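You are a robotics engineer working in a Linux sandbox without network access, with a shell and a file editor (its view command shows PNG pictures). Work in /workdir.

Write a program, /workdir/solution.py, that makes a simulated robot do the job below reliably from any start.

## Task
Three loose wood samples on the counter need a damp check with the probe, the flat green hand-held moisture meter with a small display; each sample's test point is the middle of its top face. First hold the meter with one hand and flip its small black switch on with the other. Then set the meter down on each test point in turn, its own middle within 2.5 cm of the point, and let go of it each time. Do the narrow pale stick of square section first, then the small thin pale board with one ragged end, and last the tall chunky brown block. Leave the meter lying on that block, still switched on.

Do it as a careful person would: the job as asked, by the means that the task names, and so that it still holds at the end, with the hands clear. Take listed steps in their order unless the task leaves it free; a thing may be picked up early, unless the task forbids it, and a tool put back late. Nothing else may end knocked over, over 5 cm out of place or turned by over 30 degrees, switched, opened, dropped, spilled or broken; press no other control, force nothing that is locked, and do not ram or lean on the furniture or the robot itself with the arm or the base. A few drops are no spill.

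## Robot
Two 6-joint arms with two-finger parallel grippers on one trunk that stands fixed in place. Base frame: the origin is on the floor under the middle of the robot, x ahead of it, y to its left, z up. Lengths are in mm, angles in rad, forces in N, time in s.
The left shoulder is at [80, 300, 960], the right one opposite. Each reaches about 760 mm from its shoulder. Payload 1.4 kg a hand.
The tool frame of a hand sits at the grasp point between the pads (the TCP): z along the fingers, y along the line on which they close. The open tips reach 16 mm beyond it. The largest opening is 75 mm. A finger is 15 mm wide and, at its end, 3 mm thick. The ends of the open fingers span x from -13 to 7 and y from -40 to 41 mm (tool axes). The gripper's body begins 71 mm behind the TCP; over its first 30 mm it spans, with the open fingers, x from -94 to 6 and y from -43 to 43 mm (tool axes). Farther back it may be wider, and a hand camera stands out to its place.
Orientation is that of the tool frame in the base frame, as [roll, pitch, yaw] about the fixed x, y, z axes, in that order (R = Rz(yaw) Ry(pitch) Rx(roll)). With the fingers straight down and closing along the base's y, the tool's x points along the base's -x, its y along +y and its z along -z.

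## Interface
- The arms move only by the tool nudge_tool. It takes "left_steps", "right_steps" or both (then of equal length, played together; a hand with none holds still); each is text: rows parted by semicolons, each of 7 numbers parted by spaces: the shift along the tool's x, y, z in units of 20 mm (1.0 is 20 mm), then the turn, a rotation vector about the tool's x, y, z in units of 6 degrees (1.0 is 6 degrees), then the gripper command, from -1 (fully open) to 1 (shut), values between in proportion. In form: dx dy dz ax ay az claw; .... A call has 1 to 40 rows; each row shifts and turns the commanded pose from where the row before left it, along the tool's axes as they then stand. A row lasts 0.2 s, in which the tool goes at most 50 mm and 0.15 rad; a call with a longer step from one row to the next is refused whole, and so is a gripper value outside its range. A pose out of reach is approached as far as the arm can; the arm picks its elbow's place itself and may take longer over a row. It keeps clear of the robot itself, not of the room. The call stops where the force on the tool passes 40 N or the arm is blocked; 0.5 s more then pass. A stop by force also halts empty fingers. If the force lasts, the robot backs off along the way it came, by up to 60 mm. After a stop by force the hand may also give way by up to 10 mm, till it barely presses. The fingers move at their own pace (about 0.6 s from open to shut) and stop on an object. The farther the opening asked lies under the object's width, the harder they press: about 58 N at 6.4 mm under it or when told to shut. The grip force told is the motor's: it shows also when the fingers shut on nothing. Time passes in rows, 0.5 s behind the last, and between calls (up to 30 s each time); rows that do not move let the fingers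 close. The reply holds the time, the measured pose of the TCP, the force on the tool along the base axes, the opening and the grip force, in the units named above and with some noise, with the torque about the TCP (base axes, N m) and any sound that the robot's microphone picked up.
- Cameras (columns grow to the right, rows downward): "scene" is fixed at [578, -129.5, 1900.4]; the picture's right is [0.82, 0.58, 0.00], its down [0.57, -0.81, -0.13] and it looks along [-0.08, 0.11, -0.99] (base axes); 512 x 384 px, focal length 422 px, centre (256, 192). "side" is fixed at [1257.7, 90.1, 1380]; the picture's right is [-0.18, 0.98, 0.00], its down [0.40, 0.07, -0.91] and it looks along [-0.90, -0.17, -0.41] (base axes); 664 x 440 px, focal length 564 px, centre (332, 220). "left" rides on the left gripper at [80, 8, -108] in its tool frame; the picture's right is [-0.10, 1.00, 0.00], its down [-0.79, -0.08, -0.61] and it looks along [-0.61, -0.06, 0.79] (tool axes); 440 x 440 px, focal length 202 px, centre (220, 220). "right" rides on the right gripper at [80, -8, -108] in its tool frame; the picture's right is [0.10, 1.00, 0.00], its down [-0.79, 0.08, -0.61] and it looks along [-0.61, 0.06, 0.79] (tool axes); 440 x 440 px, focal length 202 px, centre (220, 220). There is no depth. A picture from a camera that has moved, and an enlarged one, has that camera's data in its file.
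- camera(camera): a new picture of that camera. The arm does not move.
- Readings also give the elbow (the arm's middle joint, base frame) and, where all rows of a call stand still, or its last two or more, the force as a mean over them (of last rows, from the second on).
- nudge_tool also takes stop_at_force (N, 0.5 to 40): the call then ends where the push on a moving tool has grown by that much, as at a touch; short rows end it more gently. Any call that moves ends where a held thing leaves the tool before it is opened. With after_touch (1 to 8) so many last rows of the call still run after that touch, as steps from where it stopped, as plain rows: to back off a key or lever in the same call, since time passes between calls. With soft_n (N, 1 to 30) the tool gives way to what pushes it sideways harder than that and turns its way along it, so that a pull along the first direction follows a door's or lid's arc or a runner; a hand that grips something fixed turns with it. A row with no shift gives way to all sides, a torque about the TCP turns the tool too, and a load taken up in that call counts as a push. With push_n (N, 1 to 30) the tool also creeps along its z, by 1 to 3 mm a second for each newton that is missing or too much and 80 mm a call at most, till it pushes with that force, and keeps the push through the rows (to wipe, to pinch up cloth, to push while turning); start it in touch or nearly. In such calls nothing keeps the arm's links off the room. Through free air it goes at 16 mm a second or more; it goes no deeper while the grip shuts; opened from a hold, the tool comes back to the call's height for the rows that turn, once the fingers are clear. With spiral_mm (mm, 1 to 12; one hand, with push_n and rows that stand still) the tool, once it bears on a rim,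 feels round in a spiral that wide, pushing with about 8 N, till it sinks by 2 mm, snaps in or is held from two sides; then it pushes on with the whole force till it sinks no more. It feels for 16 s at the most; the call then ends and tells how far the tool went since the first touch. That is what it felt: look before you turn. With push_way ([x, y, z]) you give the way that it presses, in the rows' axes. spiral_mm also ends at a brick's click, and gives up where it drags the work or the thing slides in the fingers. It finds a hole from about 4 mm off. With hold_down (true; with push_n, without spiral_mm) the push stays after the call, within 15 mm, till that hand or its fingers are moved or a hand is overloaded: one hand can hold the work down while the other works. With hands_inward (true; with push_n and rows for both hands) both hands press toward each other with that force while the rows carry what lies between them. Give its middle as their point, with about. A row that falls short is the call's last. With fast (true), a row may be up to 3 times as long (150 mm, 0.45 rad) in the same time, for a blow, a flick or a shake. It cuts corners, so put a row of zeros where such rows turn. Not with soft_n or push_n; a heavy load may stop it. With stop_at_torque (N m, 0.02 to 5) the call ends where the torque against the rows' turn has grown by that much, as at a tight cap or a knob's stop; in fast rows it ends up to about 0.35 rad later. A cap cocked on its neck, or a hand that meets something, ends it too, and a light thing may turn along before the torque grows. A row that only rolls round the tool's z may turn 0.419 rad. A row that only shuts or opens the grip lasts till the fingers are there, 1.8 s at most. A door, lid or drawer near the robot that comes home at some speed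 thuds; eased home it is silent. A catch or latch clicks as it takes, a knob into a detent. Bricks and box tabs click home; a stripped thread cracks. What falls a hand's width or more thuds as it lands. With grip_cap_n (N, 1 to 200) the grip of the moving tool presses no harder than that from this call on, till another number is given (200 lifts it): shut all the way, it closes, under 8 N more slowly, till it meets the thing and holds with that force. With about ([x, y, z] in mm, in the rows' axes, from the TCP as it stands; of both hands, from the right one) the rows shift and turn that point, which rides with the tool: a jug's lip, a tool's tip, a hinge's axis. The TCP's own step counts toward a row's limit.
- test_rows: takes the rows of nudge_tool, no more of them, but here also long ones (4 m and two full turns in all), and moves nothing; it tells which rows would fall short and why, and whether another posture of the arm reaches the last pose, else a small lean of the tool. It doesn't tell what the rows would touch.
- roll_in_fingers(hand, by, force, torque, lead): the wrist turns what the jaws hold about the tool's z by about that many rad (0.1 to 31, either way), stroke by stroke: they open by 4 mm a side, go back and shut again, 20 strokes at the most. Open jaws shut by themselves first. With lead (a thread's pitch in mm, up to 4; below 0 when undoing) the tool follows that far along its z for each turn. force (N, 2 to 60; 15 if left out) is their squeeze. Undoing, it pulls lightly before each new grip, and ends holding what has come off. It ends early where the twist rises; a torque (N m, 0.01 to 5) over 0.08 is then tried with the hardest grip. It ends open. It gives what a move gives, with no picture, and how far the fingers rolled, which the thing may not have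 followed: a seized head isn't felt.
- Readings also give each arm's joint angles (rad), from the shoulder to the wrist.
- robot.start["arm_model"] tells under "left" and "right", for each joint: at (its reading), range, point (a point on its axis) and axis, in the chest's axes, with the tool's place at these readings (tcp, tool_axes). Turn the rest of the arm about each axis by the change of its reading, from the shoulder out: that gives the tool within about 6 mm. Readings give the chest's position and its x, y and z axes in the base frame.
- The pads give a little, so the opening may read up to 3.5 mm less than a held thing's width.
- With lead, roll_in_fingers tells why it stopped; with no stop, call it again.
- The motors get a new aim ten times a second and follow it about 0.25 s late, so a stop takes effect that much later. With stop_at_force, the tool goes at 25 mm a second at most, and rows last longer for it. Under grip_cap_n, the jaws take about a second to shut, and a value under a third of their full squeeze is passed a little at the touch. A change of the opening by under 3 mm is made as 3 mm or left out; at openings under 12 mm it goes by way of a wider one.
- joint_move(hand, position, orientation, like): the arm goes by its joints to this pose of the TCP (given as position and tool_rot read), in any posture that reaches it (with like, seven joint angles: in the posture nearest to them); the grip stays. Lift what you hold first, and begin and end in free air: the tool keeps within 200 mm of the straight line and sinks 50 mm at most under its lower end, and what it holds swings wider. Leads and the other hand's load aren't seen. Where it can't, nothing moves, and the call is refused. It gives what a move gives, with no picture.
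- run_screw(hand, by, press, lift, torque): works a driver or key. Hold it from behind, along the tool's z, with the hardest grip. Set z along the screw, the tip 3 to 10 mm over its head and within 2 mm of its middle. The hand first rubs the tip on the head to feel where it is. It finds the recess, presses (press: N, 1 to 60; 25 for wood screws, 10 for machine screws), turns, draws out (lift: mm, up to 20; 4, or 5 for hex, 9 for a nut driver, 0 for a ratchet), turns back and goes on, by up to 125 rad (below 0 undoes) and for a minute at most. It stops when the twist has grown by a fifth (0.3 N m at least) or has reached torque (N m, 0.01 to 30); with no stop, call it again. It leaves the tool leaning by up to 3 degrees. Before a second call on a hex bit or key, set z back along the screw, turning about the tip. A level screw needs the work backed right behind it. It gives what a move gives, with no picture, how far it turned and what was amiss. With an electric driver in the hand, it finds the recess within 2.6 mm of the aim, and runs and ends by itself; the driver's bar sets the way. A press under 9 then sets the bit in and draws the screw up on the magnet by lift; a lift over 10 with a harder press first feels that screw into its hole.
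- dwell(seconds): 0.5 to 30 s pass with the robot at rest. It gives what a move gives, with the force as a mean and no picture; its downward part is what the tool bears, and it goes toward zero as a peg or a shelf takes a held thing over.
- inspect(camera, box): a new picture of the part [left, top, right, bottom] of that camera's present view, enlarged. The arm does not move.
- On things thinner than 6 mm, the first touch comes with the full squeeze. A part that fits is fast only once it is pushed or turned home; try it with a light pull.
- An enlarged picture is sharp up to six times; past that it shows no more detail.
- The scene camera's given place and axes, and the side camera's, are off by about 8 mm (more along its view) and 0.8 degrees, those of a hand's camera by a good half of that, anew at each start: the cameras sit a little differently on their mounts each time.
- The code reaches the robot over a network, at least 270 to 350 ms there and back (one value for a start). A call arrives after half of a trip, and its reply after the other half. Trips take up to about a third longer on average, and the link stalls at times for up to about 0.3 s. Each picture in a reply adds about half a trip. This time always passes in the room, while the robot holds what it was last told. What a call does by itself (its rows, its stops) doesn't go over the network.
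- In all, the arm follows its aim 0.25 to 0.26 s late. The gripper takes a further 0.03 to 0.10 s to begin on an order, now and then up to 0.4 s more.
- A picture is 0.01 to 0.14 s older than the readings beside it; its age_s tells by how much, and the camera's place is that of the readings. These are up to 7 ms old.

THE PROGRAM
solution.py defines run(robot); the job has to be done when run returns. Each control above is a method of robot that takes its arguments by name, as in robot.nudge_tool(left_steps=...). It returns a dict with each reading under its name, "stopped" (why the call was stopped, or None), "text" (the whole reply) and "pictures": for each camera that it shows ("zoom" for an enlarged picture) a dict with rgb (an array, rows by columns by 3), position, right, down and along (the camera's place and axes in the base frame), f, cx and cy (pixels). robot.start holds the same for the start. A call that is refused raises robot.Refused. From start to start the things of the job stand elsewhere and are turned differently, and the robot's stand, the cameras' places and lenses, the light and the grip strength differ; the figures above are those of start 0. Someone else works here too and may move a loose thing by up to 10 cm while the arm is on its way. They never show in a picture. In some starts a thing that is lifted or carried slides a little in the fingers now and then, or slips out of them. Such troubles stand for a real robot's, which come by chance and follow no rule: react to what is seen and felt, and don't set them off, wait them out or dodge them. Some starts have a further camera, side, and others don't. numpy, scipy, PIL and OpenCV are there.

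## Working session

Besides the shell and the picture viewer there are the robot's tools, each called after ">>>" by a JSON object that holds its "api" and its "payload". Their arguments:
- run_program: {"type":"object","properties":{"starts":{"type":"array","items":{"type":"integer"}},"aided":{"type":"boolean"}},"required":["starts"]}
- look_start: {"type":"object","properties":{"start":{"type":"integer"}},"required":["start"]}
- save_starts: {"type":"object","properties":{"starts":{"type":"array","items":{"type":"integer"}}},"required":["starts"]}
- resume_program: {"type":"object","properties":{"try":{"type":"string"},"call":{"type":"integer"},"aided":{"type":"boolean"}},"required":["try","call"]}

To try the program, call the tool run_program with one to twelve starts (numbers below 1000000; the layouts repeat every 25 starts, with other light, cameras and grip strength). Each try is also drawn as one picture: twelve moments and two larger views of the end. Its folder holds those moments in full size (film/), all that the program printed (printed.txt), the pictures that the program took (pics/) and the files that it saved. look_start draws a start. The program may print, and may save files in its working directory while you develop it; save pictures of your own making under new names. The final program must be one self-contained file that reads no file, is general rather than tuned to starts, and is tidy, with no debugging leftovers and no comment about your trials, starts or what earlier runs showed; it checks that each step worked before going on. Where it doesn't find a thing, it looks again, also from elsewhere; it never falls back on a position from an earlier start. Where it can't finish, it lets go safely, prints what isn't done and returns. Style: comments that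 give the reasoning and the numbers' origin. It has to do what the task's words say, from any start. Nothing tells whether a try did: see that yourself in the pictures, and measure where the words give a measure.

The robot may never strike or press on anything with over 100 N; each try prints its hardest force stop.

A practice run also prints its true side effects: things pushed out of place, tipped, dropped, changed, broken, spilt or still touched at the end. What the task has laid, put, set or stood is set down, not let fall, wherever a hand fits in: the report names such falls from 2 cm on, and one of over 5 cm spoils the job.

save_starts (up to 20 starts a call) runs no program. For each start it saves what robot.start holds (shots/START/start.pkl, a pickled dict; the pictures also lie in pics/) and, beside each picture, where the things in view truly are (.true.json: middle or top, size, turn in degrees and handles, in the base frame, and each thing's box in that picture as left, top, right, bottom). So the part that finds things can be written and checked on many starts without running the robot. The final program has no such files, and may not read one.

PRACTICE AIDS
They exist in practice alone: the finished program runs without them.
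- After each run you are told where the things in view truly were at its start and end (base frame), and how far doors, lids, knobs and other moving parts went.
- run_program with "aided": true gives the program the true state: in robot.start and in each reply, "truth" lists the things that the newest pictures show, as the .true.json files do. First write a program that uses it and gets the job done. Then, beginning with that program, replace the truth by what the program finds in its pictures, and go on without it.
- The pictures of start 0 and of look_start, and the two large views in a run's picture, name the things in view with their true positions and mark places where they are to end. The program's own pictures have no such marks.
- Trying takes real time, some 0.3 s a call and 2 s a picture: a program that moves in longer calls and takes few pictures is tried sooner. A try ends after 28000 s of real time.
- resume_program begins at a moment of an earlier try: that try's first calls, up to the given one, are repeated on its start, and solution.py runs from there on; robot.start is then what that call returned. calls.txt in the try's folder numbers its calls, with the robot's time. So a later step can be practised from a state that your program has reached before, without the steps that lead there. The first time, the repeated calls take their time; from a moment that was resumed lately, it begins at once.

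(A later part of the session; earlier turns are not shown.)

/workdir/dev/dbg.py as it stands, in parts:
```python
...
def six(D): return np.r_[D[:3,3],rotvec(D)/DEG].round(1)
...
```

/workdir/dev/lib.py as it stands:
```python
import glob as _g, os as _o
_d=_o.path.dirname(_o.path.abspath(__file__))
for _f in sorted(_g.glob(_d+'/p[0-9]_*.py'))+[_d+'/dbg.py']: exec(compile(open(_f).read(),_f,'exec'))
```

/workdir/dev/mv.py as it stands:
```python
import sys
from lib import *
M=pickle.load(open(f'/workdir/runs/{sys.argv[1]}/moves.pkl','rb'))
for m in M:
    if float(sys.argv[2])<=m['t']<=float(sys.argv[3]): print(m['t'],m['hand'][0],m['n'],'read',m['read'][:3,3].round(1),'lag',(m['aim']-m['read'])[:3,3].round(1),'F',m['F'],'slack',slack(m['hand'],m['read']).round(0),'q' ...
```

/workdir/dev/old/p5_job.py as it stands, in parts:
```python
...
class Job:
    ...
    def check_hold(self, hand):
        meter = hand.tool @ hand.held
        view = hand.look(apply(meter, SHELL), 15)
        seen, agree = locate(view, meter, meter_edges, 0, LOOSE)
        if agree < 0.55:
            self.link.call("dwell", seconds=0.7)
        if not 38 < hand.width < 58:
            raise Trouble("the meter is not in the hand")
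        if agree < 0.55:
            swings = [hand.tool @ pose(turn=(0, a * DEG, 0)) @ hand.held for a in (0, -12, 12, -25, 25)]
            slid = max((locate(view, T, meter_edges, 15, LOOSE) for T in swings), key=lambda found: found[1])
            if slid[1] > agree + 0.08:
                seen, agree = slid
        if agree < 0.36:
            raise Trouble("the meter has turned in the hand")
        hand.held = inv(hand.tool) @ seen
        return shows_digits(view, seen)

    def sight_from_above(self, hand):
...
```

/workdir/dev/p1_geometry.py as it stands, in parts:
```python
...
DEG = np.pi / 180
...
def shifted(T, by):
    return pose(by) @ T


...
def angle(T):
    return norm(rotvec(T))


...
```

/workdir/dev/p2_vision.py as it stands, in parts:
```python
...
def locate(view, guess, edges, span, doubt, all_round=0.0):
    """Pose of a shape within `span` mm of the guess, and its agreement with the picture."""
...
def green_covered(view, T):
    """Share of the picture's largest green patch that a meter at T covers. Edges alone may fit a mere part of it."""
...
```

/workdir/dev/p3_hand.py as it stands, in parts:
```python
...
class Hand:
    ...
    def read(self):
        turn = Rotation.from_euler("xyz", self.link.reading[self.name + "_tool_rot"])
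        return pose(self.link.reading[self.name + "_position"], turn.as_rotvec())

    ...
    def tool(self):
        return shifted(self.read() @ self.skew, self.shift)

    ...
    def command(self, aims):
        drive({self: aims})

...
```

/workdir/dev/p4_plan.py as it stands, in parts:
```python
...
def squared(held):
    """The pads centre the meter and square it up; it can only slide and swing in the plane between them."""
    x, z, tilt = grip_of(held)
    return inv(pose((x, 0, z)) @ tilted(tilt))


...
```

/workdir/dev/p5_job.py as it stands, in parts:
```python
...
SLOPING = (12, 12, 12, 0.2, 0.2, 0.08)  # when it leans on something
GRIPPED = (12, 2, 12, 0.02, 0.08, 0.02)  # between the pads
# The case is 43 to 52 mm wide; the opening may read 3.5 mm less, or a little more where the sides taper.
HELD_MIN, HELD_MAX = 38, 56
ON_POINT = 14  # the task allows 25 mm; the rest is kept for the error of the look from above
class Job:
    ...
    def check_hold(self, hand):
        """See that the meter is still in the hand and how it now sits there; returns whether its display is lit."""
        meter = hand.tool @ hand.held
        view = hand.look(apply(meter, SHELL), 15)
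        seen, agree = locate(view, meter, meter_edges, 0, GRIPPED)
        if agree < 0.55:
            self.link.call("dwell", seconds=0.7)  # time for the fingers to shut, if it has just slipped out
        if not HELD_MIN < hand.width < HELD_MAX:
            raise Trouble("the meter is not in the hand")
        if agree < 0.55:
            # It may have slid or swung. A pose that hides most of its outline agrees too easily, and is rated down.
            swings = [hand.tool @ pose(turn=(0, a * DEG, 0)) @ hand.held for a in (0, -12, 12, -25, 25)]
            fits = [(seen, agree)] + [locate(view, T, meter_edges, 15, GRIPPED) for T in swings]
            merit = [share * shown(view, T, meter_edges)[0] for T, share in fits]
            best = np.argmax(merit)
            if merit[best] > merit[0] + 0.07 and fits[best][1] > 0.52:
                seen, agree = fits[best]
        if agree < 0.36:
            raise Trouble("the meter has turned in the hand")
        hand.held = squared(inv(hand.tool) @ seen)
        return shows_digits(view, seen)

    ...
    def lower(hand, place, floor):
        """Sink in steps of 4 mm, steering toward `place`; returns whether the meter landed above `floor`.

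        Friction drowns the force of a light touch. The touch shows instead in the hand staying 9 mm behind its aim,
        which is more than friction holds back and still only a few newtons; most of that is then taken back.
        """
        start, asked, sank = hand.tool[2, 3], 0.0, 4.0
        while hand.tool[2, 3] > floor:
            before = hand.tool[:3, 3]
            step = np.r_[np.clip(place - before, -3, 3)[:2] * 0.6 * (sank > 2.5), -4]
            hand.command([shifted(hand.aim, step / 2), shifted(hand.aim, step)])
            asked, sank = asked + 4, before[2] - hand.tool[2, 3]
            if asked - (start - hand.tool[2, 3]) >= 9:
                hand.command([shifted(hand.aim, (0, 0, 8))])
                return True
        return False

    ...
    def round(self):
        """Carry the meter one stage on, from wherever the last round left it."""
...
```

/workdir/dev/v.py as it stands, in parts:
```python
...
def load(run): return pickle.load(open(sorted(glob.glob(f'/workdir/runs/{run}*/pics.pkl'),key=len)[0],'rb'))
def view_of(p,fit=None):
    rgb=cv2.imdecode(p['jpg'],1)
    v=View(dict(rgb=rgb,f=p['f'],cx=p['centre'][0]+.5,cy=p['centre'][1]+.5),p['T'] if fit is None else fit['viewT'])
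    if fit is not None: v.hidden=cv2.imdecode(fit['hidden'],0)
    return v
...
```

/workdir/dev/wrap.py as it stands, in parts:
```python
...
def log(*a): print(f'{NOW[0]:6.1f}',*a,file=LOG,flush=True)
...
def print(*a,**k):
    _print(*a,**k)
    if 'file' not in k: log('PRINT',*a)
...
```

>>> {"api": "run_program", "payload": {"starts": [134,152,153,155,161,165,166,168,169,170], "aided": true}}

```text
start 134: the program ran to its end; ended at 378 s after 284 calls; force stops 0; side effects: none; picture: runs/024_start134/film.png
truly, at the start (base frame, mm): moisture meter middle [566.0, 94.0, 912.0], turned -90.0 degrees; meter switch middle [521.0, 94.0, 929.0], turned to -0.0 degrees (shut 0.0, open 50.0); pale offcut middle [461.0, 221.0, 919.0], turned 95.0 degrees; rough trim block middle [586.0, -85.0, 909.0], turned 155.0 degrees; oak block middle [604.0, -288.0, 940.0], turned -112.0 degrees; middle bar drawer middle [623.0, -274.0, 760.0], slid to 0.0 (shut 0.0, open 360.0); left bar drawer middle [623.0, 230.0, 760.0], slid to 0.0 (shut 0.0, open 360.0); staple gun middle [707.0, -223.0, 912.0], turned -90.0 degrees; pen switch middle [680.0, 123.0, 924.0], turned to -0.0 degrees (shut 0.0, open 50.0); voltage pen middle [681.0, 68.0, 910.0], turned -90.0 degrees
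truly, at the end (base frame, mm): moisture meter middle [603.0, -289.0, 992.0], turned -89.0 degrees; meter switch middle [564.0, -290.0, 1009.0], turned to 50.0 degrees (shut 0.0, open 50.0); pale offcut middle [461.0, 221.0, 919.0], turned 95.0 degrees; rough trim block middle [586.0, -85.0, 909.0], turned 155.0 degrees; oak block middle [604.0, -288.0, 940.0], turned -112.0 degrees
truly, parts that move: meter switch turns from 0 (shut) to 50 (open) degrees: -0 at the start, -0 to 50 on the way, 50 at the end; middle bar drawer slides from 0 (shut) to 360 (open) mm: 0 at the start, 0 to 0 on the way, 0 at the end; left bar drawer slides from 0 (shut) to 360 (open) mm: 0 at the start, 0 to 0 on the way, 0 at the end; pen switch turns from 0 (shut) to 50 (open) degrees: -0 at the start, -0 to -0 on the way, -0 at the end; battery flap turns from 0 (shut) to 110 (open) degrees: -0 at the start, -0 to -0 on the way, -0 at the end; detector test button slides from 0 (shut) to 3 (open) mm: -0 at the start, -0 to -0 on the way, -0 at the end; pack release button turns from 0 (shut) to 18 (open) degrees: -0 at the start, -0 to -0 on the way, -0 at the end; staple lever turns from 0 (shut) to 18 (open) degrees: -0 at the start, -0 to -0 on the way, -0 at the end
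Setback: the arm was stopped: stopped in row 6 (right hand): the held thing left the tool; the commanded pose is now the measured one
Done: the meter is on, has lain on the stick and the board, and lies on the block.
stick stick at [-6. -5.  0.] tilt 0 sw 50.0; board board at [-7. -2.  0.] tilt 0 sw 50.0; board board at [-8. -5.  0.] tilt 0 sw 50.0; block block at [1. 1. 0.] tilt 0 sw 50.0

start 152: the program ran to its end; ended at 340 s after 250 calls; force stops 0; side effects: none; picture: runs/024_start152/film.png
truly, at the start (base frame, mm): moisture meter middle [562.0, 95.0, 912.0], turned -90.0 degrees; meter switch middle [517.0, 95.0, 929.0], turned to -0.0 degrees (shut 0.0, open 50.0); pale offcut middle [540.0, 285.0, 919.0], turned 152.0 degrees; rough trim block middle [499.0, -55.0, 909.0], turned -38.0 degrees; oak block middle [538.0, -193.0, 940.0], turned -17.0 degrees; middle bar drawer middle [623.0, -274.0, 760.0], slid to 0.0 (shut 0.0, open 360.0); left bar drawer middle [623.0, 230.0, 760.0], slid to 0.0 (shut 0.0, open 360.0); staple gun middle [707.0, -223.0, 912.0], turned -90.0 degrees; pen switch middle [680.0, 123.0, 924.0], turned to -0.0 degrees (shut 0.0, open 50.0); voltage pen middle [681.0, 68.0, 910.0], turned -90.0 degrees
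truly, at the end (base frame, mm): moisture meter middle [540.0, -196.0, 992.0], turned -108.0 degrees; meter switch middle [503.0, -184.0, 1009.0], turned to 50.0 degrees (shut 0.0, open 50.0); pale offcut middle [540.0, 285.0, 919.0], turned 152.0 degrees; rough trim block middle [499.0, -55.0, 909.0], turned -38.0 degrees; oak block middle [538.0, -193.0, 940.0], turned -17.0 degrees
truly, parts that move: meter switch turns from 0 (shut) to 50 (open) degrees: -0 at the start, -0 to 50 on the way, 50 at the end; middle bar drawer slides from 0 (shut) to 360 (open) mm: 0 at the start, 0 to 0 on the way, 0 at the end; left bar drawer slides from 0 (shut) to 360 (open) mm: 0 at the start, 0 to 0 on the way, 0 at the end; pen switch turns from 0 (shut) to 50 (open) degrees: -0 at the start, -0 to -0 on the way, -0 at the end; battery flap turns from 0 (shut) to 110 (open) degrees: -0 at the start, -0 to -0 on the way, -0 at the end; detector test button slides from 0 (shut) to 3 (open) mm: -0 at the start, -0 to -0 on the way, -0 at the end; pack release button turns from 0 (shut) to 18 (open) degrees: -0 at the start, -0 to -0 on the way, -0 at the end; staple lever turns from 0 (shut) to 18 (open) degrees: -0 at the start, -0 to -0 on the way, -0 at the end
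Done: the meter is on, has lain on the stick and the board, and lies on the block.
stick stick at [-3. -2.  0.] tilt 0 sw 50.0; board board at [-8.  3.  0.] tilt 0 sw 50.0; block block at [-3.  2.  0.] tilt 0 sw 50.0

start 153: the program ran to its end; ended at 349 s after 254 calls; force stops 0; side effects: none; picture: runs/024_start153/film.png
truly, at the start (base frame, mm): moisture meter middle [561.0, 19.0, 912.0], turned -90.0 degrees; meter switch middle [516.0, 19.0, 929.0], turned to -0.0 degrees (shut 0.0, open 50.0); pale offcut middle [520.0, 183.0, 919.0], turned 128.0 degrees; rough trim block middle [486.0, -56.0, 909.0], turned 4.0 degrees; oak block middle [505.0, -154.0, 940.0], turned 150.0 degrees; left bar drawer middle [623.0, 280.0, 760.0], slid to 0.0 (shut 0.0, open 360.0); middle bar drawer middle [623.0, -224.0, 760.0], slid to 0.0 (shut 0.0, open 360.0); pen switch middle [680.0, 173.0, 924.0], turned to -0.0 degrees (shut 0.0, open 50.0); voltage pen middle [681.0, 118.0, 910.0], turned -90.0 degrees; staple gun middle [707.0, -173.0, 912.0], turned -90.0 degrees
truly, at the end (base frame, mm): moisture meter middle [506.0, -156.0, 992.0], turned -114.0 degrees; meter switch middle [471.0, -140.0, 1009.0], turned to 50.0 degrees (shut 0.0, open 50.0); pale offcut middle [520.0, 183.0, 919.0], turned 127.0 degrees; rough trim block middle [485.0, -56.0, 909.0], turned 4.0 degrees; oak block middle [505.0, -154.0, 940.0], turned 150.0 degrees
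truly, parts that move: meter switch turns from 0 (shut) to 50 (open) degrees: -0 at the start, -0 to 50 on the way, 50 at the end; left bar drawer slides from 0 (shut) to 360 (open) mm: 0 at the start, 0 to 0 on the way, 0 at the end; middle bar drawer slides from 0 (shut) to 360 (open) mm: 0 at the start, 0 to 0 on the way, 0 at the end; pen switch turns from 0 (shut) to 50 (open) degrees: -0 at the start, -0 to -0 on the way, -0 at the end; battery flap turns from 0 (shut) to 110 (open) degrees: -0 at the start, -0 to -0 on the way, -0 at the end; detector test button slides from 0 (shut) to 3 (open) mm: -0 at the start, -0 to -0 on the way, -0 at the end; staple lever turns from 0 (shut) to 18 (open) degrees: -0 at the start, -0 to -0 on the way, -0 at the end; pack release button turns from 0 (shut) to 18 (open) degrees: -0 at the start, -0 to -0 on the way, -0 at the end
Done: the meter is on, has lain on the stick and the board, and lies on the block.
stick stick at [-2. -2.  0.] tilt 0 sw 50.0; board board at [-0.  1.  0.] tilt 0 sw 50.0; block block at [-2.  1.  0.] tilt 0 sw 50.0

start 155: the program ran to its end; ended at 358 s after 272 calls; force stops 0; side effects: none; picture: runs/024_start155/film.png
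truly, at the start (base frame, mm): moisture meter middle [558.0, 208.0, 912.0], turned -90.0 degrees; meter switch middle [513.0, 208.0, 929.0], turned to -0.0 degrees (shut 0.0, open 50.0); pale offcut middle [580.0, 404.0, 919.0], turned -38.0 degrees; rough trim block middle [486.0, -38.0, 909.0], turned 158.0 degrees; oak block middle [504.0, -170.0, 940.0], turned -18.0 degrees; left bar drawer middle [623.0, 331.0, 760.0], slid to 0.0 (shut 0.0, open 360.0); middle bar drawer middle [623.0, -174.0, 760.0], slid to 0.0 (shut 0.0, open 360.0); pen switch middle [680.0, 223.0, 924.0], turned to -0.0 degrees (shut 0.0, open 50.0); voltage pen middle [681.0, 168.0, 910.0], turned -90.0 degrees; staple gun middle [707.0, -123.0, 912.0], turned -90.0 degrees
truly, at the end (base frame, mm): moisture meter middle [506.0, -173.0, 992.0], turned -103.0 degrees; meter switch middle [469.0, -165.0, 1009.0], turned to 50.0 degrees (shut 0.0, open 50.0); pale offcut middle [580.0, 404.0, 919.0], turned -38.0 degrees; rough trim block middle [486.0, -38.0, 909.0], turned 158.0 degrees; oak block middle [504.0, -170.0, 940.0], turned -18.0 degrees
truly, parts that move: meter switch turns from 0 (shut) to 50 (open) degrees: -0 at the start, -0 to 50 on the way, 50 at the end; left bar drawer slides from 0 (shut) to 360 (open) mm: 0 at the start, 0 to 0 on the way, 0 at the end; middle bar drawer slides from 0 (shut) to 360 (open) mm: 0 at the start, 0 to 0 on the way, 0 at the end; pen switch turns from 0 (shut) to 50 (open) degrees: -0 at the start, -0 to -0 on the way, -0 at the end; battery flap turns from 0 (shut) to 110 (open) degrees: -0 at the start, -0 to -0 on the way, -0 at the end; detector test button slides from 0 (shut) to 3 (open) mm: -0 at the start, -0 to -0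 on the way, -0 at the end; pack release button turns from 0 (shut) to 18 (open) degrees: -0 at the start, -0 to -0 on the way, -0 at the end; staple lever turns from 0 (shut) to 18 (open) degrees: -0 at the start, -0 to -0 on the way, -0 at the end
Setback: the hand's camera does not find the board
Done: the meter is on, has lain on the stick and the board, and lies on the block.
stick stick at [-6. -1.  0.] tilt 0 sw 50.0; board board at [0. 0. 0.] tilt 0 sw 50.0; block block at [-3.  2.  0.] tilt 0 sw 50.0

start 161: the program ran to its end; ended at 556 s after 411 calls; force stops 0; side effects: none; picture: runs/024_start161/film.png
truly, at the start (base frame, mm): moisture meter middle [574.0, -12.0, 912.0], turned -90.0 degrees; meter switch middle [529.0, -12.0, 929.0], turned to -0.0 degrees (shut 0.0, open 50.0); pale offcut middle [517.0, 160.0, 919.0], turned -112.0 degrees; rough trim block middle [480.0, -178.0, 909.0], turned -84.0 degrees; oak block middle [586.0, -339.0, 940.0], turned 44.0 degrees; middle bar drawer middle [673.0, -274.0, 760.0], slid to 0.0 (shut 0.0, open 360.0); left bar drawer middle [673.0, 230.0, 760.0], slid to 0.0 (shut 0.0, open 360.0); staple gun middle [757.0, -223.0, 912.0], turned -90.0 degrees; pen switch middle [730.0, 123.0, 924.0], turned to -0.0 degrees (shut 0.0, open 50.0); voltage pen middle [731.0, 68.0, 910.0], turned -90.0 degrees; nine volt battery middle [740.0, -57.0, 908.0], turned -90.0 degrees; staple lever middle [821.0, -228.0, 912.0], turned to -0.0 degrees (shut 0.0, open 18.0)
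truly, at the end (base frame, mm): moisture meter middle [593.0, -341.0, 992.0], turned -115.0 degrees; meter switch middle [558.0, -325.0, 1009.0], turned to 50.0 degrees (shut 0.0, open 50.0); pale offcut middle [517.0, 160.0, 919.0], turned -112.0 degrees; rough trim block middle [480.0, -178.0, 909.0], turned -84.0 degrees; oak block middle [586.0, -339.0, 940.0], turned 44.0 degrees
truly, parts that move: meter switch turns from 0 (shut) to 50 (open) degrees: -0 at the start, -0 to 50 on the way, 50 at the end; middle bar drawer slides from 0 (shut) to 360 (open) mm: 0 at the start, 0 to 0 on the way, 0 at the end; left bar drawer slides from 0 (shut) to 360 (open) mm: 0 at the start, 0 to 0 on the way, 0 at the end; pen switch turns from 0 (shut) to 50 (open) degrees: -0 at the start, -0 to -0 on the way, -0 at the end; staple lever turns from 0 (shut) to 18 (open) degrees: -0 at the start, -0 to -0 on the way, -0 at the end; pack release button turns from 0 (shut) to 18 (open) degrees: -0 at the start, -0 to -0 on the way, -0 at the end; battery flap turns from 0 (shut) to 110 (open) degrees: -0 at the start, -0 to -0 on the way, -0 at the end; detector test button slides from 0 (shut) to 3 (open) mm: -0 at the start, -0 to -0 on the way, -0 at the end
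Setback: the meter is not where it was
Setback: the meter is not in the hand
Setback: the arm was stopped: stopped in row 1 (left hand): the held thing left the tool; the commanded pose is now the measured one
Setback: the meter has turned in the hand
Setback: the meter has turned in the hand
Setback: the meter has turned in the hand
Setback: the arm was stopped: stopped in row 7 (right hand): the held thing left the tool; the commanded pose is now the measured one
Not done: testing the block
stick stick at [-3.  1.  0.] tilt 0 sw 50.0; board board at [-3. -3.  0.] tilt 0 sw 50.0

start 165: the program ran to its end; ended at 265 s after 205 calls; force stops 0; side effects: none; picture: runs/024_start165/film.png
truly, at the start (base frame, mm): moisture meter middle [510.0, 34.0, 912.0], turned -90.0 degrees; meter switch middle [465.0, 34.0, 929.0], turned to -0.0 degrees (shut 0.0, open 50.0); pale offcut middle [418.0, 221.0, 919.0], turned 84.0 degrees; rough trim block middle [459.0, -125.0, 909.0], turned -50.0 degrees; oak block middle [496.0, -303.0, 940.0], turned 43.0 degrees; middle bar drawer middle [623.0, -224.0, 760.0], slid to 0.0 (shut 0.0, open 360.0); left bar drawer middle [623.0, 280.0, 760.0], slid to 0.0 (shut 0.0, open 360.0); staple gun middle [707.0, -173.0, 912.0], turned -90.0 degrees; pen switch middle [680.0, 173.0, 924.0], turned to -0.0 degrees (shut 0.0, open 50.0)
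truly, at the end (base frame, mm): moisture meter middle [497.0, -306.0, 992.0], turned -131.0 degrees; meter switch middle [468.0, -280.0, 1009.0], turned to 50.0 degrees (shut 0.0, open 50.0); pale offcut middle [418.0, 221.0, 919.0], turned 84.0 degrees; rough trim block middle [459.0, -125.0, 909.0], turned -50.0 degrees; oak block middle [496.0, -303.0, 940.0], turned 43.0 degrees
truly, parts that move: meter switch turns from 0 (shut) to 50 (open) degrees: -0 at the start, -0 to 50 on the way, 50 at the end; middle bar drawer slides from 0 (shut) to 360 (open) mm: 0 at the start, 0 to 0 on the way, 0 at the end; left bar drawer slides from 0 (shut) to 360 (open) mm: 0 at the start, 0 to 0 on the way, 0 at the end; pen switch turns from 0 (shut) to 50 (open) degrees: -0 at the start, -0 to -0 on the way, -0 at the end; battery flap turns from 0 (shut) to 110 (open) degrees: -0 at the start, -0 to -0 on the way, -0 at the end; detector test button slides from 0 (shut) to 3 (open) mm: -0 at the start, -0 to -0 on the way, -0 at the end; staple lever turns from 0 (shut) to 18 (open) degrees: -0 at the start, -0 to -0 on the way, -0 at the end; pack release button turns from 0 (shut) to 18 (open) degrees: -0 at the start, -0 to -0 on the way, -0 at the end
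Done: the meter is on, has lain on the stick and the board, and lies on the block.
stick stick at [-0.  1.  0.] tilt 0 sw 50.0; board board at [-6.  2.  0.] tilt 0 sw 50.0; block block at [-3.  2.  0.] tilt 0 sw 50.0

start 166: the program ran to its end; ended at 347 s after 255 calls; force stops 0; side effects: none; picture: runs/024_start166/film.png
truly, at the start (base frame, mm): moisture meter middle [625.0, 163.0, 912.0], turned -90.0 degrees; meter switch middle [580.0, 163.0, 929.0], turned to -0.0 degrees (shut 0.0, open 50.0); pale offcut middle [517.0, 338.0, 919.0], turned 66.0 degrees; rough trim block middle [634.0, 8.0, 909.0], turned -94.0 degrees; oak block middle [492.0, -79.0, 940.0], turned 144.0 degrees; left bar drawer middle [673.0, 331.0, 760.0], slid to 0.0 (shut 0.0, open 360.0); middle bar drawer middle [673.0, -174.0, 760.0], slid to 0.0 (shut 0.0, open 360.0); pen switch middle [730.0, 223.0, 924.0], turned to -0.0 degrees (shut 0.0, open 50.0); voltage pen middle [731.0, 168.0, 910.0], turned -90.0 degrees; staple gun middle [757.0, -123.0, 912.0], turned -90.0 degrees; battery flap middle [795.0, 150.0, 935.0], turned to -0.0 degrees (shut 0.0, open 110.0); nine volt battery middle [740.0, 43.0, 908.0], turned -90.0 degrees
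truly, at the end (base frame, mm): moisture meter middle [498.0, -84.0, 992.0], turned -115.0 degrees; meter switch middle [463.0, -67.0, 1009.0], turned to 50.0 degrees (shut 0.0, open 50.0); pale offcut middle [517.0, 338.0, 919.0], turned 66.0 degrees; rough trim block middle [634.0, 8.0, 909.0], turned -94.0 degrees; oak block middle [492.0, -79.0, 940.0], turned 144.0 degrees
truly, parts that move: meter switch turns from 0 (shut) to 50 (open) degrees: -0 at the start, -0 to 50 on the way, 50 at the end; left bar drawer slides from 0 (shut) to 360 (open) mm: 0 at the start, 0 to 0 on the way, 0 at the end; middle bar drawer slides from 0 (shut) to 360 (open) mm: 0 at the start, 0 to 0 on the way, 0 at the end; pen switch turns from 0 (shut) to 50 (open) degrees: -0 at the start, -0 to -0 on the way, -0 at the end; battery flap turns from 0 (shut) to 110 (open) degrees: -0 at the start, -0 to -0 on the way, -0 at the end; pack release button turns from 0 (shut) to 18 (open) degrees: -0 at the start, -0 to -0 on the way, -0 at the end; detector test button slides from 0 (shut) to 3 (open) mm: -0 at the start, -0 to -0 on the way, -0 at the end; staple lever turns from 0 (shut) to 18 (open) degrees: -0 at the start, -0 to -0 on the way, -0 at the end
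Done: the meter is on, has lain on the stick and the board, and lies on the block.
stick stick at [-7. -0.  0.] tilt 0 sw 50.0; board board at [-7.  0.  0.] tilt 0 sw 50.0; block block at [-8.  2.  0.] tilt 0 sw 50.0

start 168: the program ran to its end; ended at 294 s after 221 calls; force stops 0; side effects: none; picture: runs/024_start168/film.png
truly, at the start (base frame, mm): moisture meter middle [482.0, 162.0, 912.0], turned -90.0 degrees; meter switch middle [437.0, 162.0, 929.0], turned to -0.0 degrees (shut 0.0, open 50.0); pale offcut middle [579.0, 302.0, 919.0], turned 132.0 degrees; rough trim block middle [459.0, 14.0, 909.0], turned 102.0 degrees; oak block middle [597.0, -262.0, 940.0], turned -167.0 degrees; left bar drawer middle [623.0, 280.0, 760.0], slid to 0.0 (shut 0.0, open 360.0); middle bar drawer middle [623.0, -224.0, 760.0], slid to 0.0 (shut 0.0, open 360.0); pen switch middle [680.0, 173.0, 924.0], turned to -0.0 degrees (shut 0.0, open 50.0); voltage pen middle [681.0, 118.0, 910.0], turned -90.0 degrees; staple gun middle [707.0, -173.0, 912.0], turned -90.0 degrees
truly, at the end (base frame, mm): moisture meter middle [598.0, -262.0, 992.0], turned -90.0 degrees; meter switch middle [559.0, -262.0, 1009.0], turned to 50.0 degrees (shut 0.0, open 50.0); pale offcut middle [579.0, 302.0, 919.0], turned 132.0 degrees; rough trim block middle [459.0, 14.0, 909.0], turned 102.0 degrees; oak block middle [597.0, -262.0, 940.0], turned -167.0 degrees
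truly, parts that move: meter switch turns from 0 (shut) to 50 (open) degrees: -0 at the start, -0 to 50 on the way, 50 at the end; left bar drawer slides from 0 (shut) to 360 (open) mm: 0 at the start, 0 to 0 on the way, 0 at the end; middle bar drawer slides from 0 (shut) to 360 (open) mm: 0 at the start, 0 to 0 on the way, 0 at the end; pen switch turns from 0 (shut) to 50 (open) degrees: -0 at the start, -0 to -0 on the way, -0 at the end; battery flap turns from 0 (shut) to 110 (open) degrees: -0 at the start, -0 to -0 on the way, -0 at the end; detector test button slides from 0 (shut) to 3 (open) mm: -0 at the start, -0 to -0 on the way, -0 at the end; pack release button turns from 0 (shut) to 18 (open) degrees: -0 at the start, -0 to -0 on the way, -0 at the end; staple lever turns from 0 (shut) to 18 (open) degrees: -0 at the start, -0 to -0 on the way, -0 at the end
Done: the meter is on, has lain on the stick and the board, and lies on the block.
stick stick at [-2.  1.  0.] tilt 0 sw 50.0; board board at [0. 7. 0.] tilt 0 sw 50.0; block block at [-1.  0.  0.] tilt 0 sw 50.0

start 169: the program ran to its end; ended at 316 s after 222 calls; force stops 0; side effects: none; picture: runs/024_start169/film.png
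truly, at the start (base frame, mm): moisture meter middle [529.0, 27.0, 912.0], turned -90.0 degrees; meter switch middle [484.0, 27.0, 929.0], turned to -0.0 degrees (shut 0.0, open 50.0); pale offcut middle [539.0, 186.0, 919.0], turned -78.0 degrees; rough trim block middle [471.0, -82.0, 909.0], turned -116.0 degrees; oak block middle [585.0, -198.0, 940.0], turned 106.0 degrees; left bar drawer middle [623.0, 280.0, 760.0], slid to 0.0 (shut 0.0, open 360.0); middle bar drawer middle [623.0, -224.0, 760.0], slid to 0.0 (shut 0.0, open 360.0); pen switch middle [680.0, 173.0, 924.0], turned to -0.0 degrees (shut 0.0, open 50.0); voltage pen middle [681.0, 118.0, 910.0], turned -90.0 degrees; staple gun middle [707.0, -173.0, 912.0], turned -90.0 degrees
truly, at the end (base frame, mm): moisture meter middle [588.0, -200.0, 992.0], turned -102.0 degrees; meter switch middle [550.0, -191.0, 1009.0], turned to 50.0 degrees (shut 0.0, open 50.0); pale offcut middle [539.0, 186.0, 919.0], turned -78.0 degrees; rough trim block middle [471.0, -82.0, 909.0], turned -116.0 degrees; oak block middle [585.0, -198.0, 940.0], turned 106.0 degrees
truly, parts that move: meter switch turns from 0 (shut) to 50 (open) degrees: -0 at the start, -0 to 50 on the way, 50 at the end; left bar drawer slides from 0 (shut) to 360 (open) mm: 0 at the start, 0 to 0 on the way, 0 at the end; middle bar drawer slides from 0 (shut) to 360 (open) mm: 0 at the start, 0 to 0 on the way, 0 at the end; pen switch turns from 0 (shut) to 50 (open) degrees: -0 at the start, -0 to -0 on the way, -0 at the end; battery flap turns from 0 (shut) to 110 (open) degrees: -0 at the start, -0 to -0 on the way, -0 at the end; detector test button slides from 0 (shut) to 3 (open) mm: -0 at the start, -0 to -0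 on the way, -0 at the end; staple lever turns from 0 (shut) to 18 (open) degrees: -0 at the start, -0 to -0 on the way, -0 at the end; pack release button turns from 0 (shut) to 18 (open) degrees: -0 at the start, -0 to -0 on the way, -0 at the end
Setback: the meter is not where it was
Done: the meter is on, has lain on the stick and the board, and lies on the block.
stick stick at [-5. -1.  0.] tilt 0 sw 50.0; board board at [1. 3. 0.] tilt 0 sw 50.0; block block at [-3.  1.  0.] tilt 0 sw 50.0

start 170: the program ran to its end; ended at 411 s after 305 calls; force stops 0; side effects: none; picture: runs/024_start170/film.png
truly, at the start (base frame, mm): moisture meter middle [576.0, 155.0, 912.0], turned -90.0 degrees; meter switch middle [531.0, 155.0, 929.0], turned to -0.0 degrees (shut 0.0, open 50.0); pale offcut middle [615.0, 258.0, 919.0], turned -161.0 degrees; rough trim block middle [517.0, -72.0, 909.0], turned -136.0 degrees; oak block middle [538.0, -312.0, 940.0], turned -118.0 degrees; left bar drawer middle [673.0, 280.0, 760.0], slid to 0.0 (shut 0.0, open 360.0); pen switch middle [730.0, 173.0, 924.0], turned to -0.0 degrees (shut 0.0, open 50.0); voltage pen middle [731.0, 118.0, 910.0], turned -90.0 degrees; middle bar drawer middle [673.0, -224.0, 760.0], slid to 0.0 (shut 0.0, open 360.0); pack release button middle [829.0, 315.0, 911.0], turned to -0.0 degrees (shut 0.0, open 18.0)
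truly, at the end (base frame, mm): moisture meter middle [540.0, -315.0, 992.0], turned -115.0 degrees; meter switch middle [505.0, -298.0, 1009.0], turned to 50.0 degrees (shut 0.0, open 50.0); pale offcut middle [615.0, 258.0, 919.0], turned -161.0 degrees; rough trim block middle [517.0, -72.0, 909.0], turned -136.0 degrees; oak block middle [538.0, -312.0, 940.0], turned -118.0 degrees
truly, parts that move: meter switch turns from 0 (shut) to 50 (open) degrees: -0 at the start, -0 to 50 on the way, 50 at the end; left bar drawer slides from 0 (shut) to 360 (open) mm: 0 at the start, 0 to 0 on the way, 0 at the end; pen switch turns from 0 (shut) to 50 (open) degrees: -0 at the start, -0 to -0 on the way, -0 at the end; middle bar drawer slides from 0 (shut) to 360 (open) mm: 0 at the start, 0 to 0 on the way, 0 at the end; pack release button turns from 0 (shut) to 18 (open) degrees: -0 at the start, -0 to -0 on the way, -0 at the end; battery flap turns from 0 (shut) to 110 (open) degrees: -0 at the start, -0 to -0 on the way, -0 at the end; detector test button slides from 0 (shut) to 3 (open) mm: -0 at the start, -0 to -0 on the way, -0 at the end; staple lever turns from 0 (shut) to 18 (open) degrees: -0 at the start, -0 to -0 on the way, -0 at the end
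Done: the meter is on, has lain on the stick and the board, and lies on the block.
stick stick at [-8.  0.  0.] tilt 0 sw 50.0; board board at [-7.  0.  0.] tilt 0 sw 50.0; block block at [-3.  2.  0.] tilt 0 sw 50.0
```

```bash
cd /workdir/dev; L=../runs/024_start161/log.txt; grep -cE " survey| look_out| put_aside" $L; n=$(grep -n "turned in the hand" $L | head -1 | cut -d: -f1); sed -n "$((n-26)),$((n+22))p" $L | grep -v "sample\|scene stick\|scene board\|scene block" | cut -c1-140; tail -4 $L | cut -c1-140
```

```text
11
 318.6    route left 1.3 -10 50
 322.3    fit 119 left meter 0.87 [ 1.2 -0.1  1.  -0.3  0.3 -0.1] 
 324.0    fit 120 left meter 0.90 [-0.4  0.4 -0.1  0.1  0.  -0.1] 
 326.1    fit 121 left meter 0.73 [ 1.4  1.6  0.4  0.1 -0.2  0.5] 
 328.0    fit 122 left meter 0.71 [-0.6 -0.   1.1 -0.1 -0.2  0.1] 
 330.3    fit 123 left meter 0.90 [ 0.1  0.3 -1.   0.1  1.2  0.1] 
 330.3    ink 123 left False 0.31 50.0
 333.0    fit 124 left meter 0.74 [ 0.4  0.4  0.7  0.1 -0.6  0.1] 
 333.0    ink 124 left False 0.55 50.0
 333.0   held left [ -9.9   0.   20.7   0.  129.4   0. ] skew [-2.7  2.4 -0.7] shift [ 5.5  0.9 -4.2] w 52.5
 333.0 deliver left
 333.0    dest board direct 0.1+0.1 slack 42.0 29.0 stop 2.1
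 340.3    fit 128 left meter 0.24 [-0.8 -0.8 -2.4  0.3  0.3  0.3] 
 342.4    fit 128 left meter 0.33 [-0.7 -0.6 -3.6  0.3 -0.4  0.2] 
 342.4    fit 128 left meter 0.20 [-2.3 -0.7  2.2  0.3 -1.5  0.3] 
 342.4    fit 128 left meter 0.23 [  1.7  -0.7 -11.9   0.2   0.4   0.1] 
 342.4    fit 128 left meter 0.18 [ 5.3 -0.1  2.4  0.3  3.  -0.2] 
 342.4    fit 128 left meter 0.16 [ 6.9 -0.3 -3.9  0.1 -2.5 -0. ] 
 342.4 PRINT Setback: the meter has turned in the hand
 342.4 look_out left
 342.4    fit 130 left meter 0.26 [-0.7 -0.8 -2.4  0.4  0.4  0.3] 
 345.4    fit 130 left meter 0.34 [-0.7 -0.8 -3.3  0.5 -0.5  0.3] 
 345.4    fit 130 left meter 0.17 [-7.9 -1.4  4.4  0.2 -0.4  0.5] 
 345.4    fit 130 left meter 0.26 [  1.7  -0.9 -12.3   0.3   0.9   0.3] 
 345.4    fit 130 left meter 0.19 [-2.8 -0.6  5.8  0.3  4.4  0.2] 
 345.4    fit 130 left meter 0.15 [ 0.3 -0.  -1.   0.1  0.2 -0. ] 
 345.4 PRINT Setback: the meter has turned in the hand
 345.4 look_out left
 345.4    fit 132 left meter 0.26 [-0.8 -0.7 -2.3  0.3  0.2  0.4] 
 348.4    fit 132 left meter 0.35 [-0.6 -0.8 -3.4  0.4 -0.5  0.3] 
 348.4    fit 132 left meter 0.17 [-7.8 -1.4  4.3  0.2 -0.4  0.5] 
 348.4    fit 132 left meter 0.23 [ -1.1  -0.1 -14.3   0.2   1.9   0.1] 
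 348.4    fit 132 left meter 0.20 [ 4.9 -0.1  2.6  0.4  3.3 -0.1] 
 348.4    fit 132 left meter 0.15 [ 4.9 -0.1 -3.1  0.1 -1.8 -0. ] 
 348.4 PRINT Setback: the meter has turned in the hand
 348.4 put_aside left
 348.4    dest None direct 0.1+0.1 slack 42.0 29.0 stop 2.1
 352.6 touch_down left [532.63 -40.73 969.32] 885.0
 365.8   down 39.5 [540.3 -38.5 916.7   0.8   0.8  -0.2]
 365.8   letgo [540.3 -38.5 916.7   0.8   0.8  -0.2] board at [ -52. -139.    3.] tilt 9 sw 50.0
 365.8 release left
 546.6   down -1.4 [ 602.1 -338.4  979.     0.3   -1.7  -23.9]
 546.6   letgo [ 602.1 -338.4  979.     0.3   -1.7  -23.9] block at [-7. -1.  0.] tilt 0 sw 50.0
 546.6 release right
 555.7 PRINT Not done: testing the block
```

```bash
cd /workdir/dev; python3 v.py 024_start161 122,123,124,128,132,133 3 400; python3 mv.py 024_start161 333 372 | cut -c1-110; awk '$1>365 && $1<400' ../runs/024_start161/log.txt | grep -E "err|under|route|held|PRINT" | cut -c1-140
```

```text
333.0 l 7 read [508.4 160.3 993.3] lag [ 4.1 -1.1 19.6] F [-0.4, 0.6, -3.5] slack 124.0 q 
340.3 l 17 read [ 511.2 -106.6  989.3] lag [ 0.9 -4.5  8.5] F [-9.4, 7.9, -4.8] slack 45.0 q 
352.6 l 12 read [527.1 -41.6 973.5] lag [ 1.1 -2.6 19.6] F [0.6, -0.5, -0.5] slack 48.0 q 
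353.8 l 2 read [527.  -42.1 972.3] lag [ 1.2 -2.1 16.8] F [5.1, -4.6, 0.1] slack 49.0 q 
355.1 l 2 read [526.9 -41.9 968.3] lag [ 1.3 -2.3 16.8] F [5.7, -4.9, 0.1] slack 51.0 q 
356.3 l 2 read [526.2 -41.7 963.3] lag [ 2.1 -2.3 17.8] F [4.1, -4.3, 0.1] slack 53.0 q 
357.5 l 2 read [526.5 -41.2 959.4] lag [ 2.3 -2.8 17.7] F [1.5, -0.8, -1.0] slack 55.0 q 
358.7 l 2 read [526.8 -42.1 958. ] lag [ 2.4 -2.1 15.1] F [3.9, -3.1, 0.2] slack 56.0 q 
359.9 l 2 read [526.9 -42.6 955.5] lag [ 2.3 -1.6 13.6] F [2.0, -1.6, -1.3] slack 57.0 q 
361.1 l 2 read [526.9 -41.4 951.1] lag [ 2.3 -2.8 14. ] F [3.1, -3.2, 0.0] slack 59.0 q 
362.4 l 2 read [526.6 -41.9 948.3] lag [ 2.7 -2.4 12.8] F [3.4, -2.4, 0.0] slack 60.0 q 
363.6 l 2 read [527.2 -41.7 946.2] lag [ 2.4 -2.4 10.9] F [2.7, -3.5, 0.6] slack 61.0 q 
364.8 l 2 read [527.2 -41.9 943. ] lag [ 2.4 -2.2 10.1] F [5.7, -5.1, 0.1] slack 63.0 q 
365.8 l 1 read [525.2 -39.6 941.7] lag [ 4.4 -4.5 19.4] F [-2.1, 2.4, -4.0] slack 63.0 q 
367.2 l 2 read [527.2 -41.3 945.7] lag [ 2.4 -2.8 15.4] F [-0.1, -0.2, -1.6] slack 62.0 q 
369.7 l 8 read [ 532.3  -44.9 1005.6] lag [-1.7 -0.1  1.3] F [-3.4, 3.0, -1.5] slack 40.0 q 
371.9 l 7 read [ 532.4  -44.9 1041.2] lag [-1.1 -0.8 -3.1] F [-5.9, 7.3, -4.8] slack 22.0 q 
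 378.8   err block [8. 3. 0.] stick [8. 0. 0.] board [ 9.  4. -0.] meter [9. 1. 0.]
 378.8   under None slope [0. 0.] lit True | board at [ -73. -128.   19.] tilt 0 sw 50.0
 378.8    route left 1.4 -10 50
 378.8    route right 0.1 -10 35
 378.8    route right 0.1 -10 35
 389.2    route right 0.1 -10 30
```

View /workdir/dev/t.png

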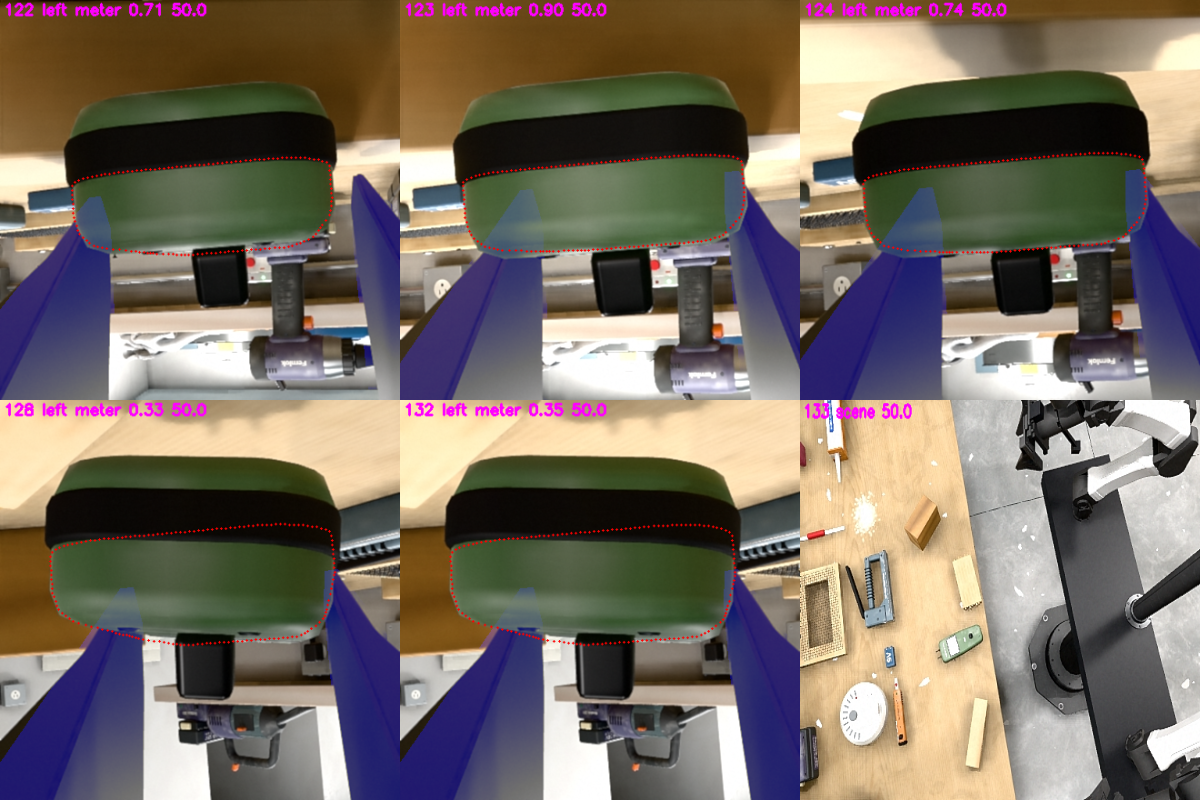

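```bash
cd /workdir/dev; cat > t_twist.py <<'E'
from v import *
TW=(12,4,12,.12,.1,.06)
for d in sorted(glob.glob('/workdir/runs/01[89]_start*')+glob.glob('/workdir/runs/02[134]_start*')):
    P=pickle.load(open(d+'/pics.pkl','rb'))
    for n,p in enumerate(P):
        F=[f for f in p['fits'] if f['kind']=='meter' and tuple(f['doubt'])==GRIPPED]
        if len(F)<2: continue
        v=view_of(p,F[0]); T,a=locate(v,F[0]['guess'],meter_edges,15,TW)
        print(d[14:],n,'direct %.2f'%F[0]['agree'],'best %.2f'%max(f['agree'] for f in F),'twisted %.2f'%a,six(inv(F[0]['guess'])@T),'cov %.2f'%green_covered(v,T),'tilt',p['truth'].get('moisture meter',{}).get('tilt'))
E
python3 t_twist.py | head -40
```

```text
018_start17 58 direct 0.49 best 0.58 twisted 0.68 [-0.3 -0.2  3.1 -0.6 -2.4 -0.1] cov 1.00 tilt 0
018_start17 59 direct 0.54 best 0.65 twisted 0.69 [-0.  -0.1  0.1 -0.7 -0.1  0. ] cov 1.00 tilt 2
018_start17 63 direct 0.49 best 0.63 twisted 0.66 [ 1.4  0.3  4.8 -0.3 -4.   0.3] cov 0.99 tilt 4
018_start18 135 direct 0.54 best 0.58 twisted 0.80 [ 0.4  0.  -0.3 -0.3 -0.   0.3] cov 1.00 tilt 1
018_start18 139 direct 0.52 best 0.52 twisted 0.82 [ 0.5  0.5  0.   0.7 -0.3  0.4] cov 1.00 tilt 3
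018_start18 147 direct 0.52 best 0.61 twisted 0.82 [-0.5  0.  -1.8  0.1  1.3  0.1] cov 1.00 tilt 2
018_start18 150 direct 0.40 best 0.50 twisted 0.40 [-0.5 -0.3  0.3  0.2  0.5  0.2] cov 1.00 tilt 2
018_start18 157 direct 0.46 best 0.52 twisted 0.48 [-0.6 -0.5  1.4  0.3 -0.6  0.3] cov 1.00 tilt 22
018_start18 159 direct 0.23 best 0.89 twisted 0.90 [ -9.6   0.1 -27.    1.2   3.1  -0.9] cov 1.00 tilt 1
018_start19 18 direct 0.53 best 0.54 twisted 0.68 [ 0.1 -1.5  1.4 -1.6 -1.1 -0. ] cov 1.00 tilt 2
018_start19 103 direct 0.54 best 0.55 twisted 0.79 [-0.2  0.1  0.3  0.2 -0.1  0.3] cov 1.00 tilt 1
018_start19 118 direct 0.50 best 0.51 twisted 0.65 [ 1.3  0.8  1.5  0.1 -1.1  0.8] cov 1.00 tilt 0
018_start19 133 direct 0.53 best 0.61 twisted 0.63 [-1.6 -0.8 -4.1 -0.1  3.5 -0.8] cov 1.00 tilt 1
018_start19 136 direct 0.44 best 0.53 twisted 0.44 [-1.8  0.1 -7.6 -0.2  6.2 -0. ] cov 1.00 tilt 1
018_start19 143 direct 0.43 best 0.63 twisted 0.41 [ 1.2  0.4  3.2  0.1 -3.9 -0.1] cov 1.00 tilt 30
018_start19 146 direct 0.51 best 0.51 twisted 0.51 [ 0.3  0.3 -0.1  0.  -0.9 -0.1] cov 1.00 tilt 30
018_start19 153 direct 0.15 best 0.33 twisted 0.34 [ 6.3  1.1  9.9 -1.1 -3.7 -1.3] cov 0.75 tilt 6
018_start20 140 direct 0.53 best 0.56 twisted 0.71 [-0.6 -0.5 -0.2 -0.1  0.4 -0.3] cov 1.00 tilt 0
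018_start20 153 direct 0.54 best 0.69 twisted 0.71 [-0.1  0.  -0.1  0.1  0.1 -0.1] cov 1.00 tilt 0
018_start20 155 direct 0.53 best 0.55 twisted 0.74 [ 1.6  0.1 -0.2  0.2 -0.5  0.1] cov 1.00 tilt 1
018_start21 81 direct 0.54 best 0.55 twisted 0.74 [-0.8  0.5  0.7  0.4 -0.1  0.1] cov 1.00 tilt 1
018_start21 83 direct 0.53 best 0.54 twisted 0.66 [ 0.2 -0.3  0.5 -0.1 -0.3 -0.1] cov 1.00 tilt 0
018_start23 89 direct 0.51 best 0.51 twisted 0.78 [ 0.4 -0.2 -0.1  0.1 -0.2  0.1] cov 1.00 tilt 1
019_start18 143 direct 0.52 best 0.52 twisted 0.90 [ 0.8 -0.2 -1.8  3.8  0.   1.9] cov 1.00 tilt 6
019_start18 153 direct 0.55 best 0.59 twisted 0.91 [-0.2 -0.3  1.4  3.5 -0.8  1.9] cov 1.00 tilt 3
019_start26 71 direct 0.41 best 0.42 twisted 0.85 [-1.   0.3 -1.8  4.5  0.3  0.4] cov 1.00 tilt 4
019_start26 79 direct 0.40 best 0.42 twisted 0.86 [-2.3  0.2 -0.7  4.5  0.4  0.2] cov 1.00 tilt 5
019_start26 81 direct 0.48 best 0.48 twisted 0.86 [-2.   0.  -0.6  4.4  0.6  0.1] cov 1.00 tilt 5
019_start26 111 direct 0.35 best 0.79 twisted 0.80 [-1.5 -0.3 -0.1  0.1  0.   0.2] cov 1.00 tilt 1
019_start32 111 direct 0.46 best 0.47 twisted 0.85 [ 0.4 -0.1 -1.6  3.9 -0.   0.4] cov 1.00 tilt 3
019_start32 119 direct 0.48 best 0.50 twisted 0.81 [-0.1  0.  -1.   4.   0.5  0.5] cov 1.00 tilt 5
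019_start32 121 direct 0.44 best 0.44 twisted 0.76 [ 0.2 -0.2 -0.2  3.9  0.3  0.4] cov 1.00 tilt 4
019_start41 136 direct 0.46 best 0.47 twisted 0.84 [ 0.3  0.  -1.3  3.8  0.3 -0.7] cov 1.00 tilt 4
019_start41 138 direct 0.45 best 0.46 twisted 0.83 [ 0.3  0.   1.   3.8 -0.6 -0.7] cov 1.00 tilt 4
019_start47 143 direct 0.55 best 0.56 twisted 0.60 [-6.2  2.   0.8 -0.2  0.3  0.6] cov 1.00 tilt 2
021_start101 17 direct 0.18 best 0.83 twisted 0.84 [ -1.9  -0.2 -20.9  -0.2   0.9  -0.5] cov 1.00 tilt 0
021_start101 43 direct 0.18 best 0.83 twisted 0.85 [ -2.7  -0.3 -19.8   0.1   1.2   0.4] cov 1.00 tilt 0
021_start104 96 direct 0.40 best 0.43 twisted 0.74 [ 0.7  0.3 -0.7  4.8 -1.   0.2] cov 1.00 tilt 6
021_start104 104 direct 0.43 best 0.45 twisted 0.73 [ 0.2  0.6  2.1  4.9 -1.9  0.4] cov 1.00 tilt 6
021_start104 106 direct 0.38 best 0.40 twisted 0.72 [ 0.5  0.5  2.8  4.8 -1.9  0.3] cov 1.00 tilt 7
```

```bash
cd /workdir/dev; python3 - <<'E'
def sub(f,a,b):
    s=open(f).read(); assert s.count(a)==1,(f,a,s.count(a)); open(f,'w').write(s.replace(a,b))
P='p4_plan.py'; J='p5_job.py'
sub(J,'''GRIPPED = (12, 2, 12, 0.02, 0.08, 0.02)  # between the pads
''','''GRIPPED = (12, 2, 12, 0.02, 0.08, 0.02)  # between the pads
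SLID = (12, 4, 12, 0.12, 0.1, 0.06)  # after sliding in them, when its rounded sides let it roll too
''')
sub(J,'''[locate(view, T, meter_edges, 15, GRIPPED) for T in swings]''','''[locate(view, T, meter_edges, 15, SLID) for T in swings]''')
sub(J,'''        hand.held = squared(inv(hand.tool) @ seen)
        return shows_digits''','''        held = inv(hand.tool) @ seen
        hand.held = squared(held) if angle(inv(held) @ squared(held)) < 2.5 * DEG else held  # less is the fit's error
        return shows_digits''')
sub(P,'''    """The pads centre the meter and square it up; it can only slide and swing in the plane between them."""
''','''    """The pads centre the meter and square it up; as a rule it only slides and swings in the plane between them."""
''')
sub(J,'''        Friction drowns the force of a light touch. The touch shows instead in the hand staying 9 mm behind its aim,
        which is more than friction holds back and still only a few newtons; most of that is then taken back.
        """
        start, asked, sank = hand.tool[2, 3], 0.0, 4.0
        while hand.tool[2, 3] > floor:
            before = hand.tool[:3, 3]
            step = np.r_[np.clip(place - before, -3, 3)[:2] * 0.6 * (sank > 2.5), -4]
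            hand.command([shifted(hand.aim, step / 2), shifted(hand.aim, step)])
            asked, sank = asked + 4, before[2] - hand.tool[2, 3]
            if asked - (start - hand.tool[2, 3]) >= 9:
''','''        Friction drowns the force of a light touch. The touch shows instead in the hand falling 9 mm short within five
        steps, which is more than friction holds back and still only a few newtons; most of that is then taken back.
        """
        short = [0.0]
        while hand.tool[2, 3] > floor:
            before = hand.tool[:3, 3]
            step = np.r_[np.clip(place - before, -3, 3)[:2] * 0.6 * (short[-1] < 1.5), -4]
            hand.command([shifted(hand.aim, step / 2), shifted(hand.aim, step)])
            short.append(4 - (before[2] - hand.tool[2, 3]))
            if sum(short[-5:]) >= 9:
''')
sub('wrap.py','ROUNDS=12','ROUNDS=20')
print('ok')
E
cat > t_low.py <<'E'
# replay logged touch-downs: shortfall per step after real contact
from lib import *
import re
n=0;late=[]
for d in sorted(glob.glob('/workdir/runs/02[34]_start*')):
    M=pickle.load(open(d+'/moves.pkl','rb')); L=open(d+'/log.txt').read().splitlines()
    t0=None
    for l in L:
        if ' touch_down ' in l: t0=float(l.split()[0])
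        if '   down ' in l and t0:
            t1=float(l.split()[0]); ms=[m for m in M if t0<=m['t']<t1]
            s=[4-(a['read'][2,3]-b['read'][2,3]) for a,b in zip(ms,ms[1:])]; n+=1
            if sum(s[-5:])<9 or len(s)>6: print(d[14:],t0,np.round(s,1),round(sum(s[-5:]),1))
print(n)
E
python3 t_low.py
```

```text
ok
023_start101 532.6 [-0.7  0.4 -0.6  1.7  2.8  4.   3.8] 11.7
024_start161 352.6 [ 2.8  0.  -1.   0.1  2.6  1.5 -0.4  1.2  1.9  0.8] 5.0
84
```

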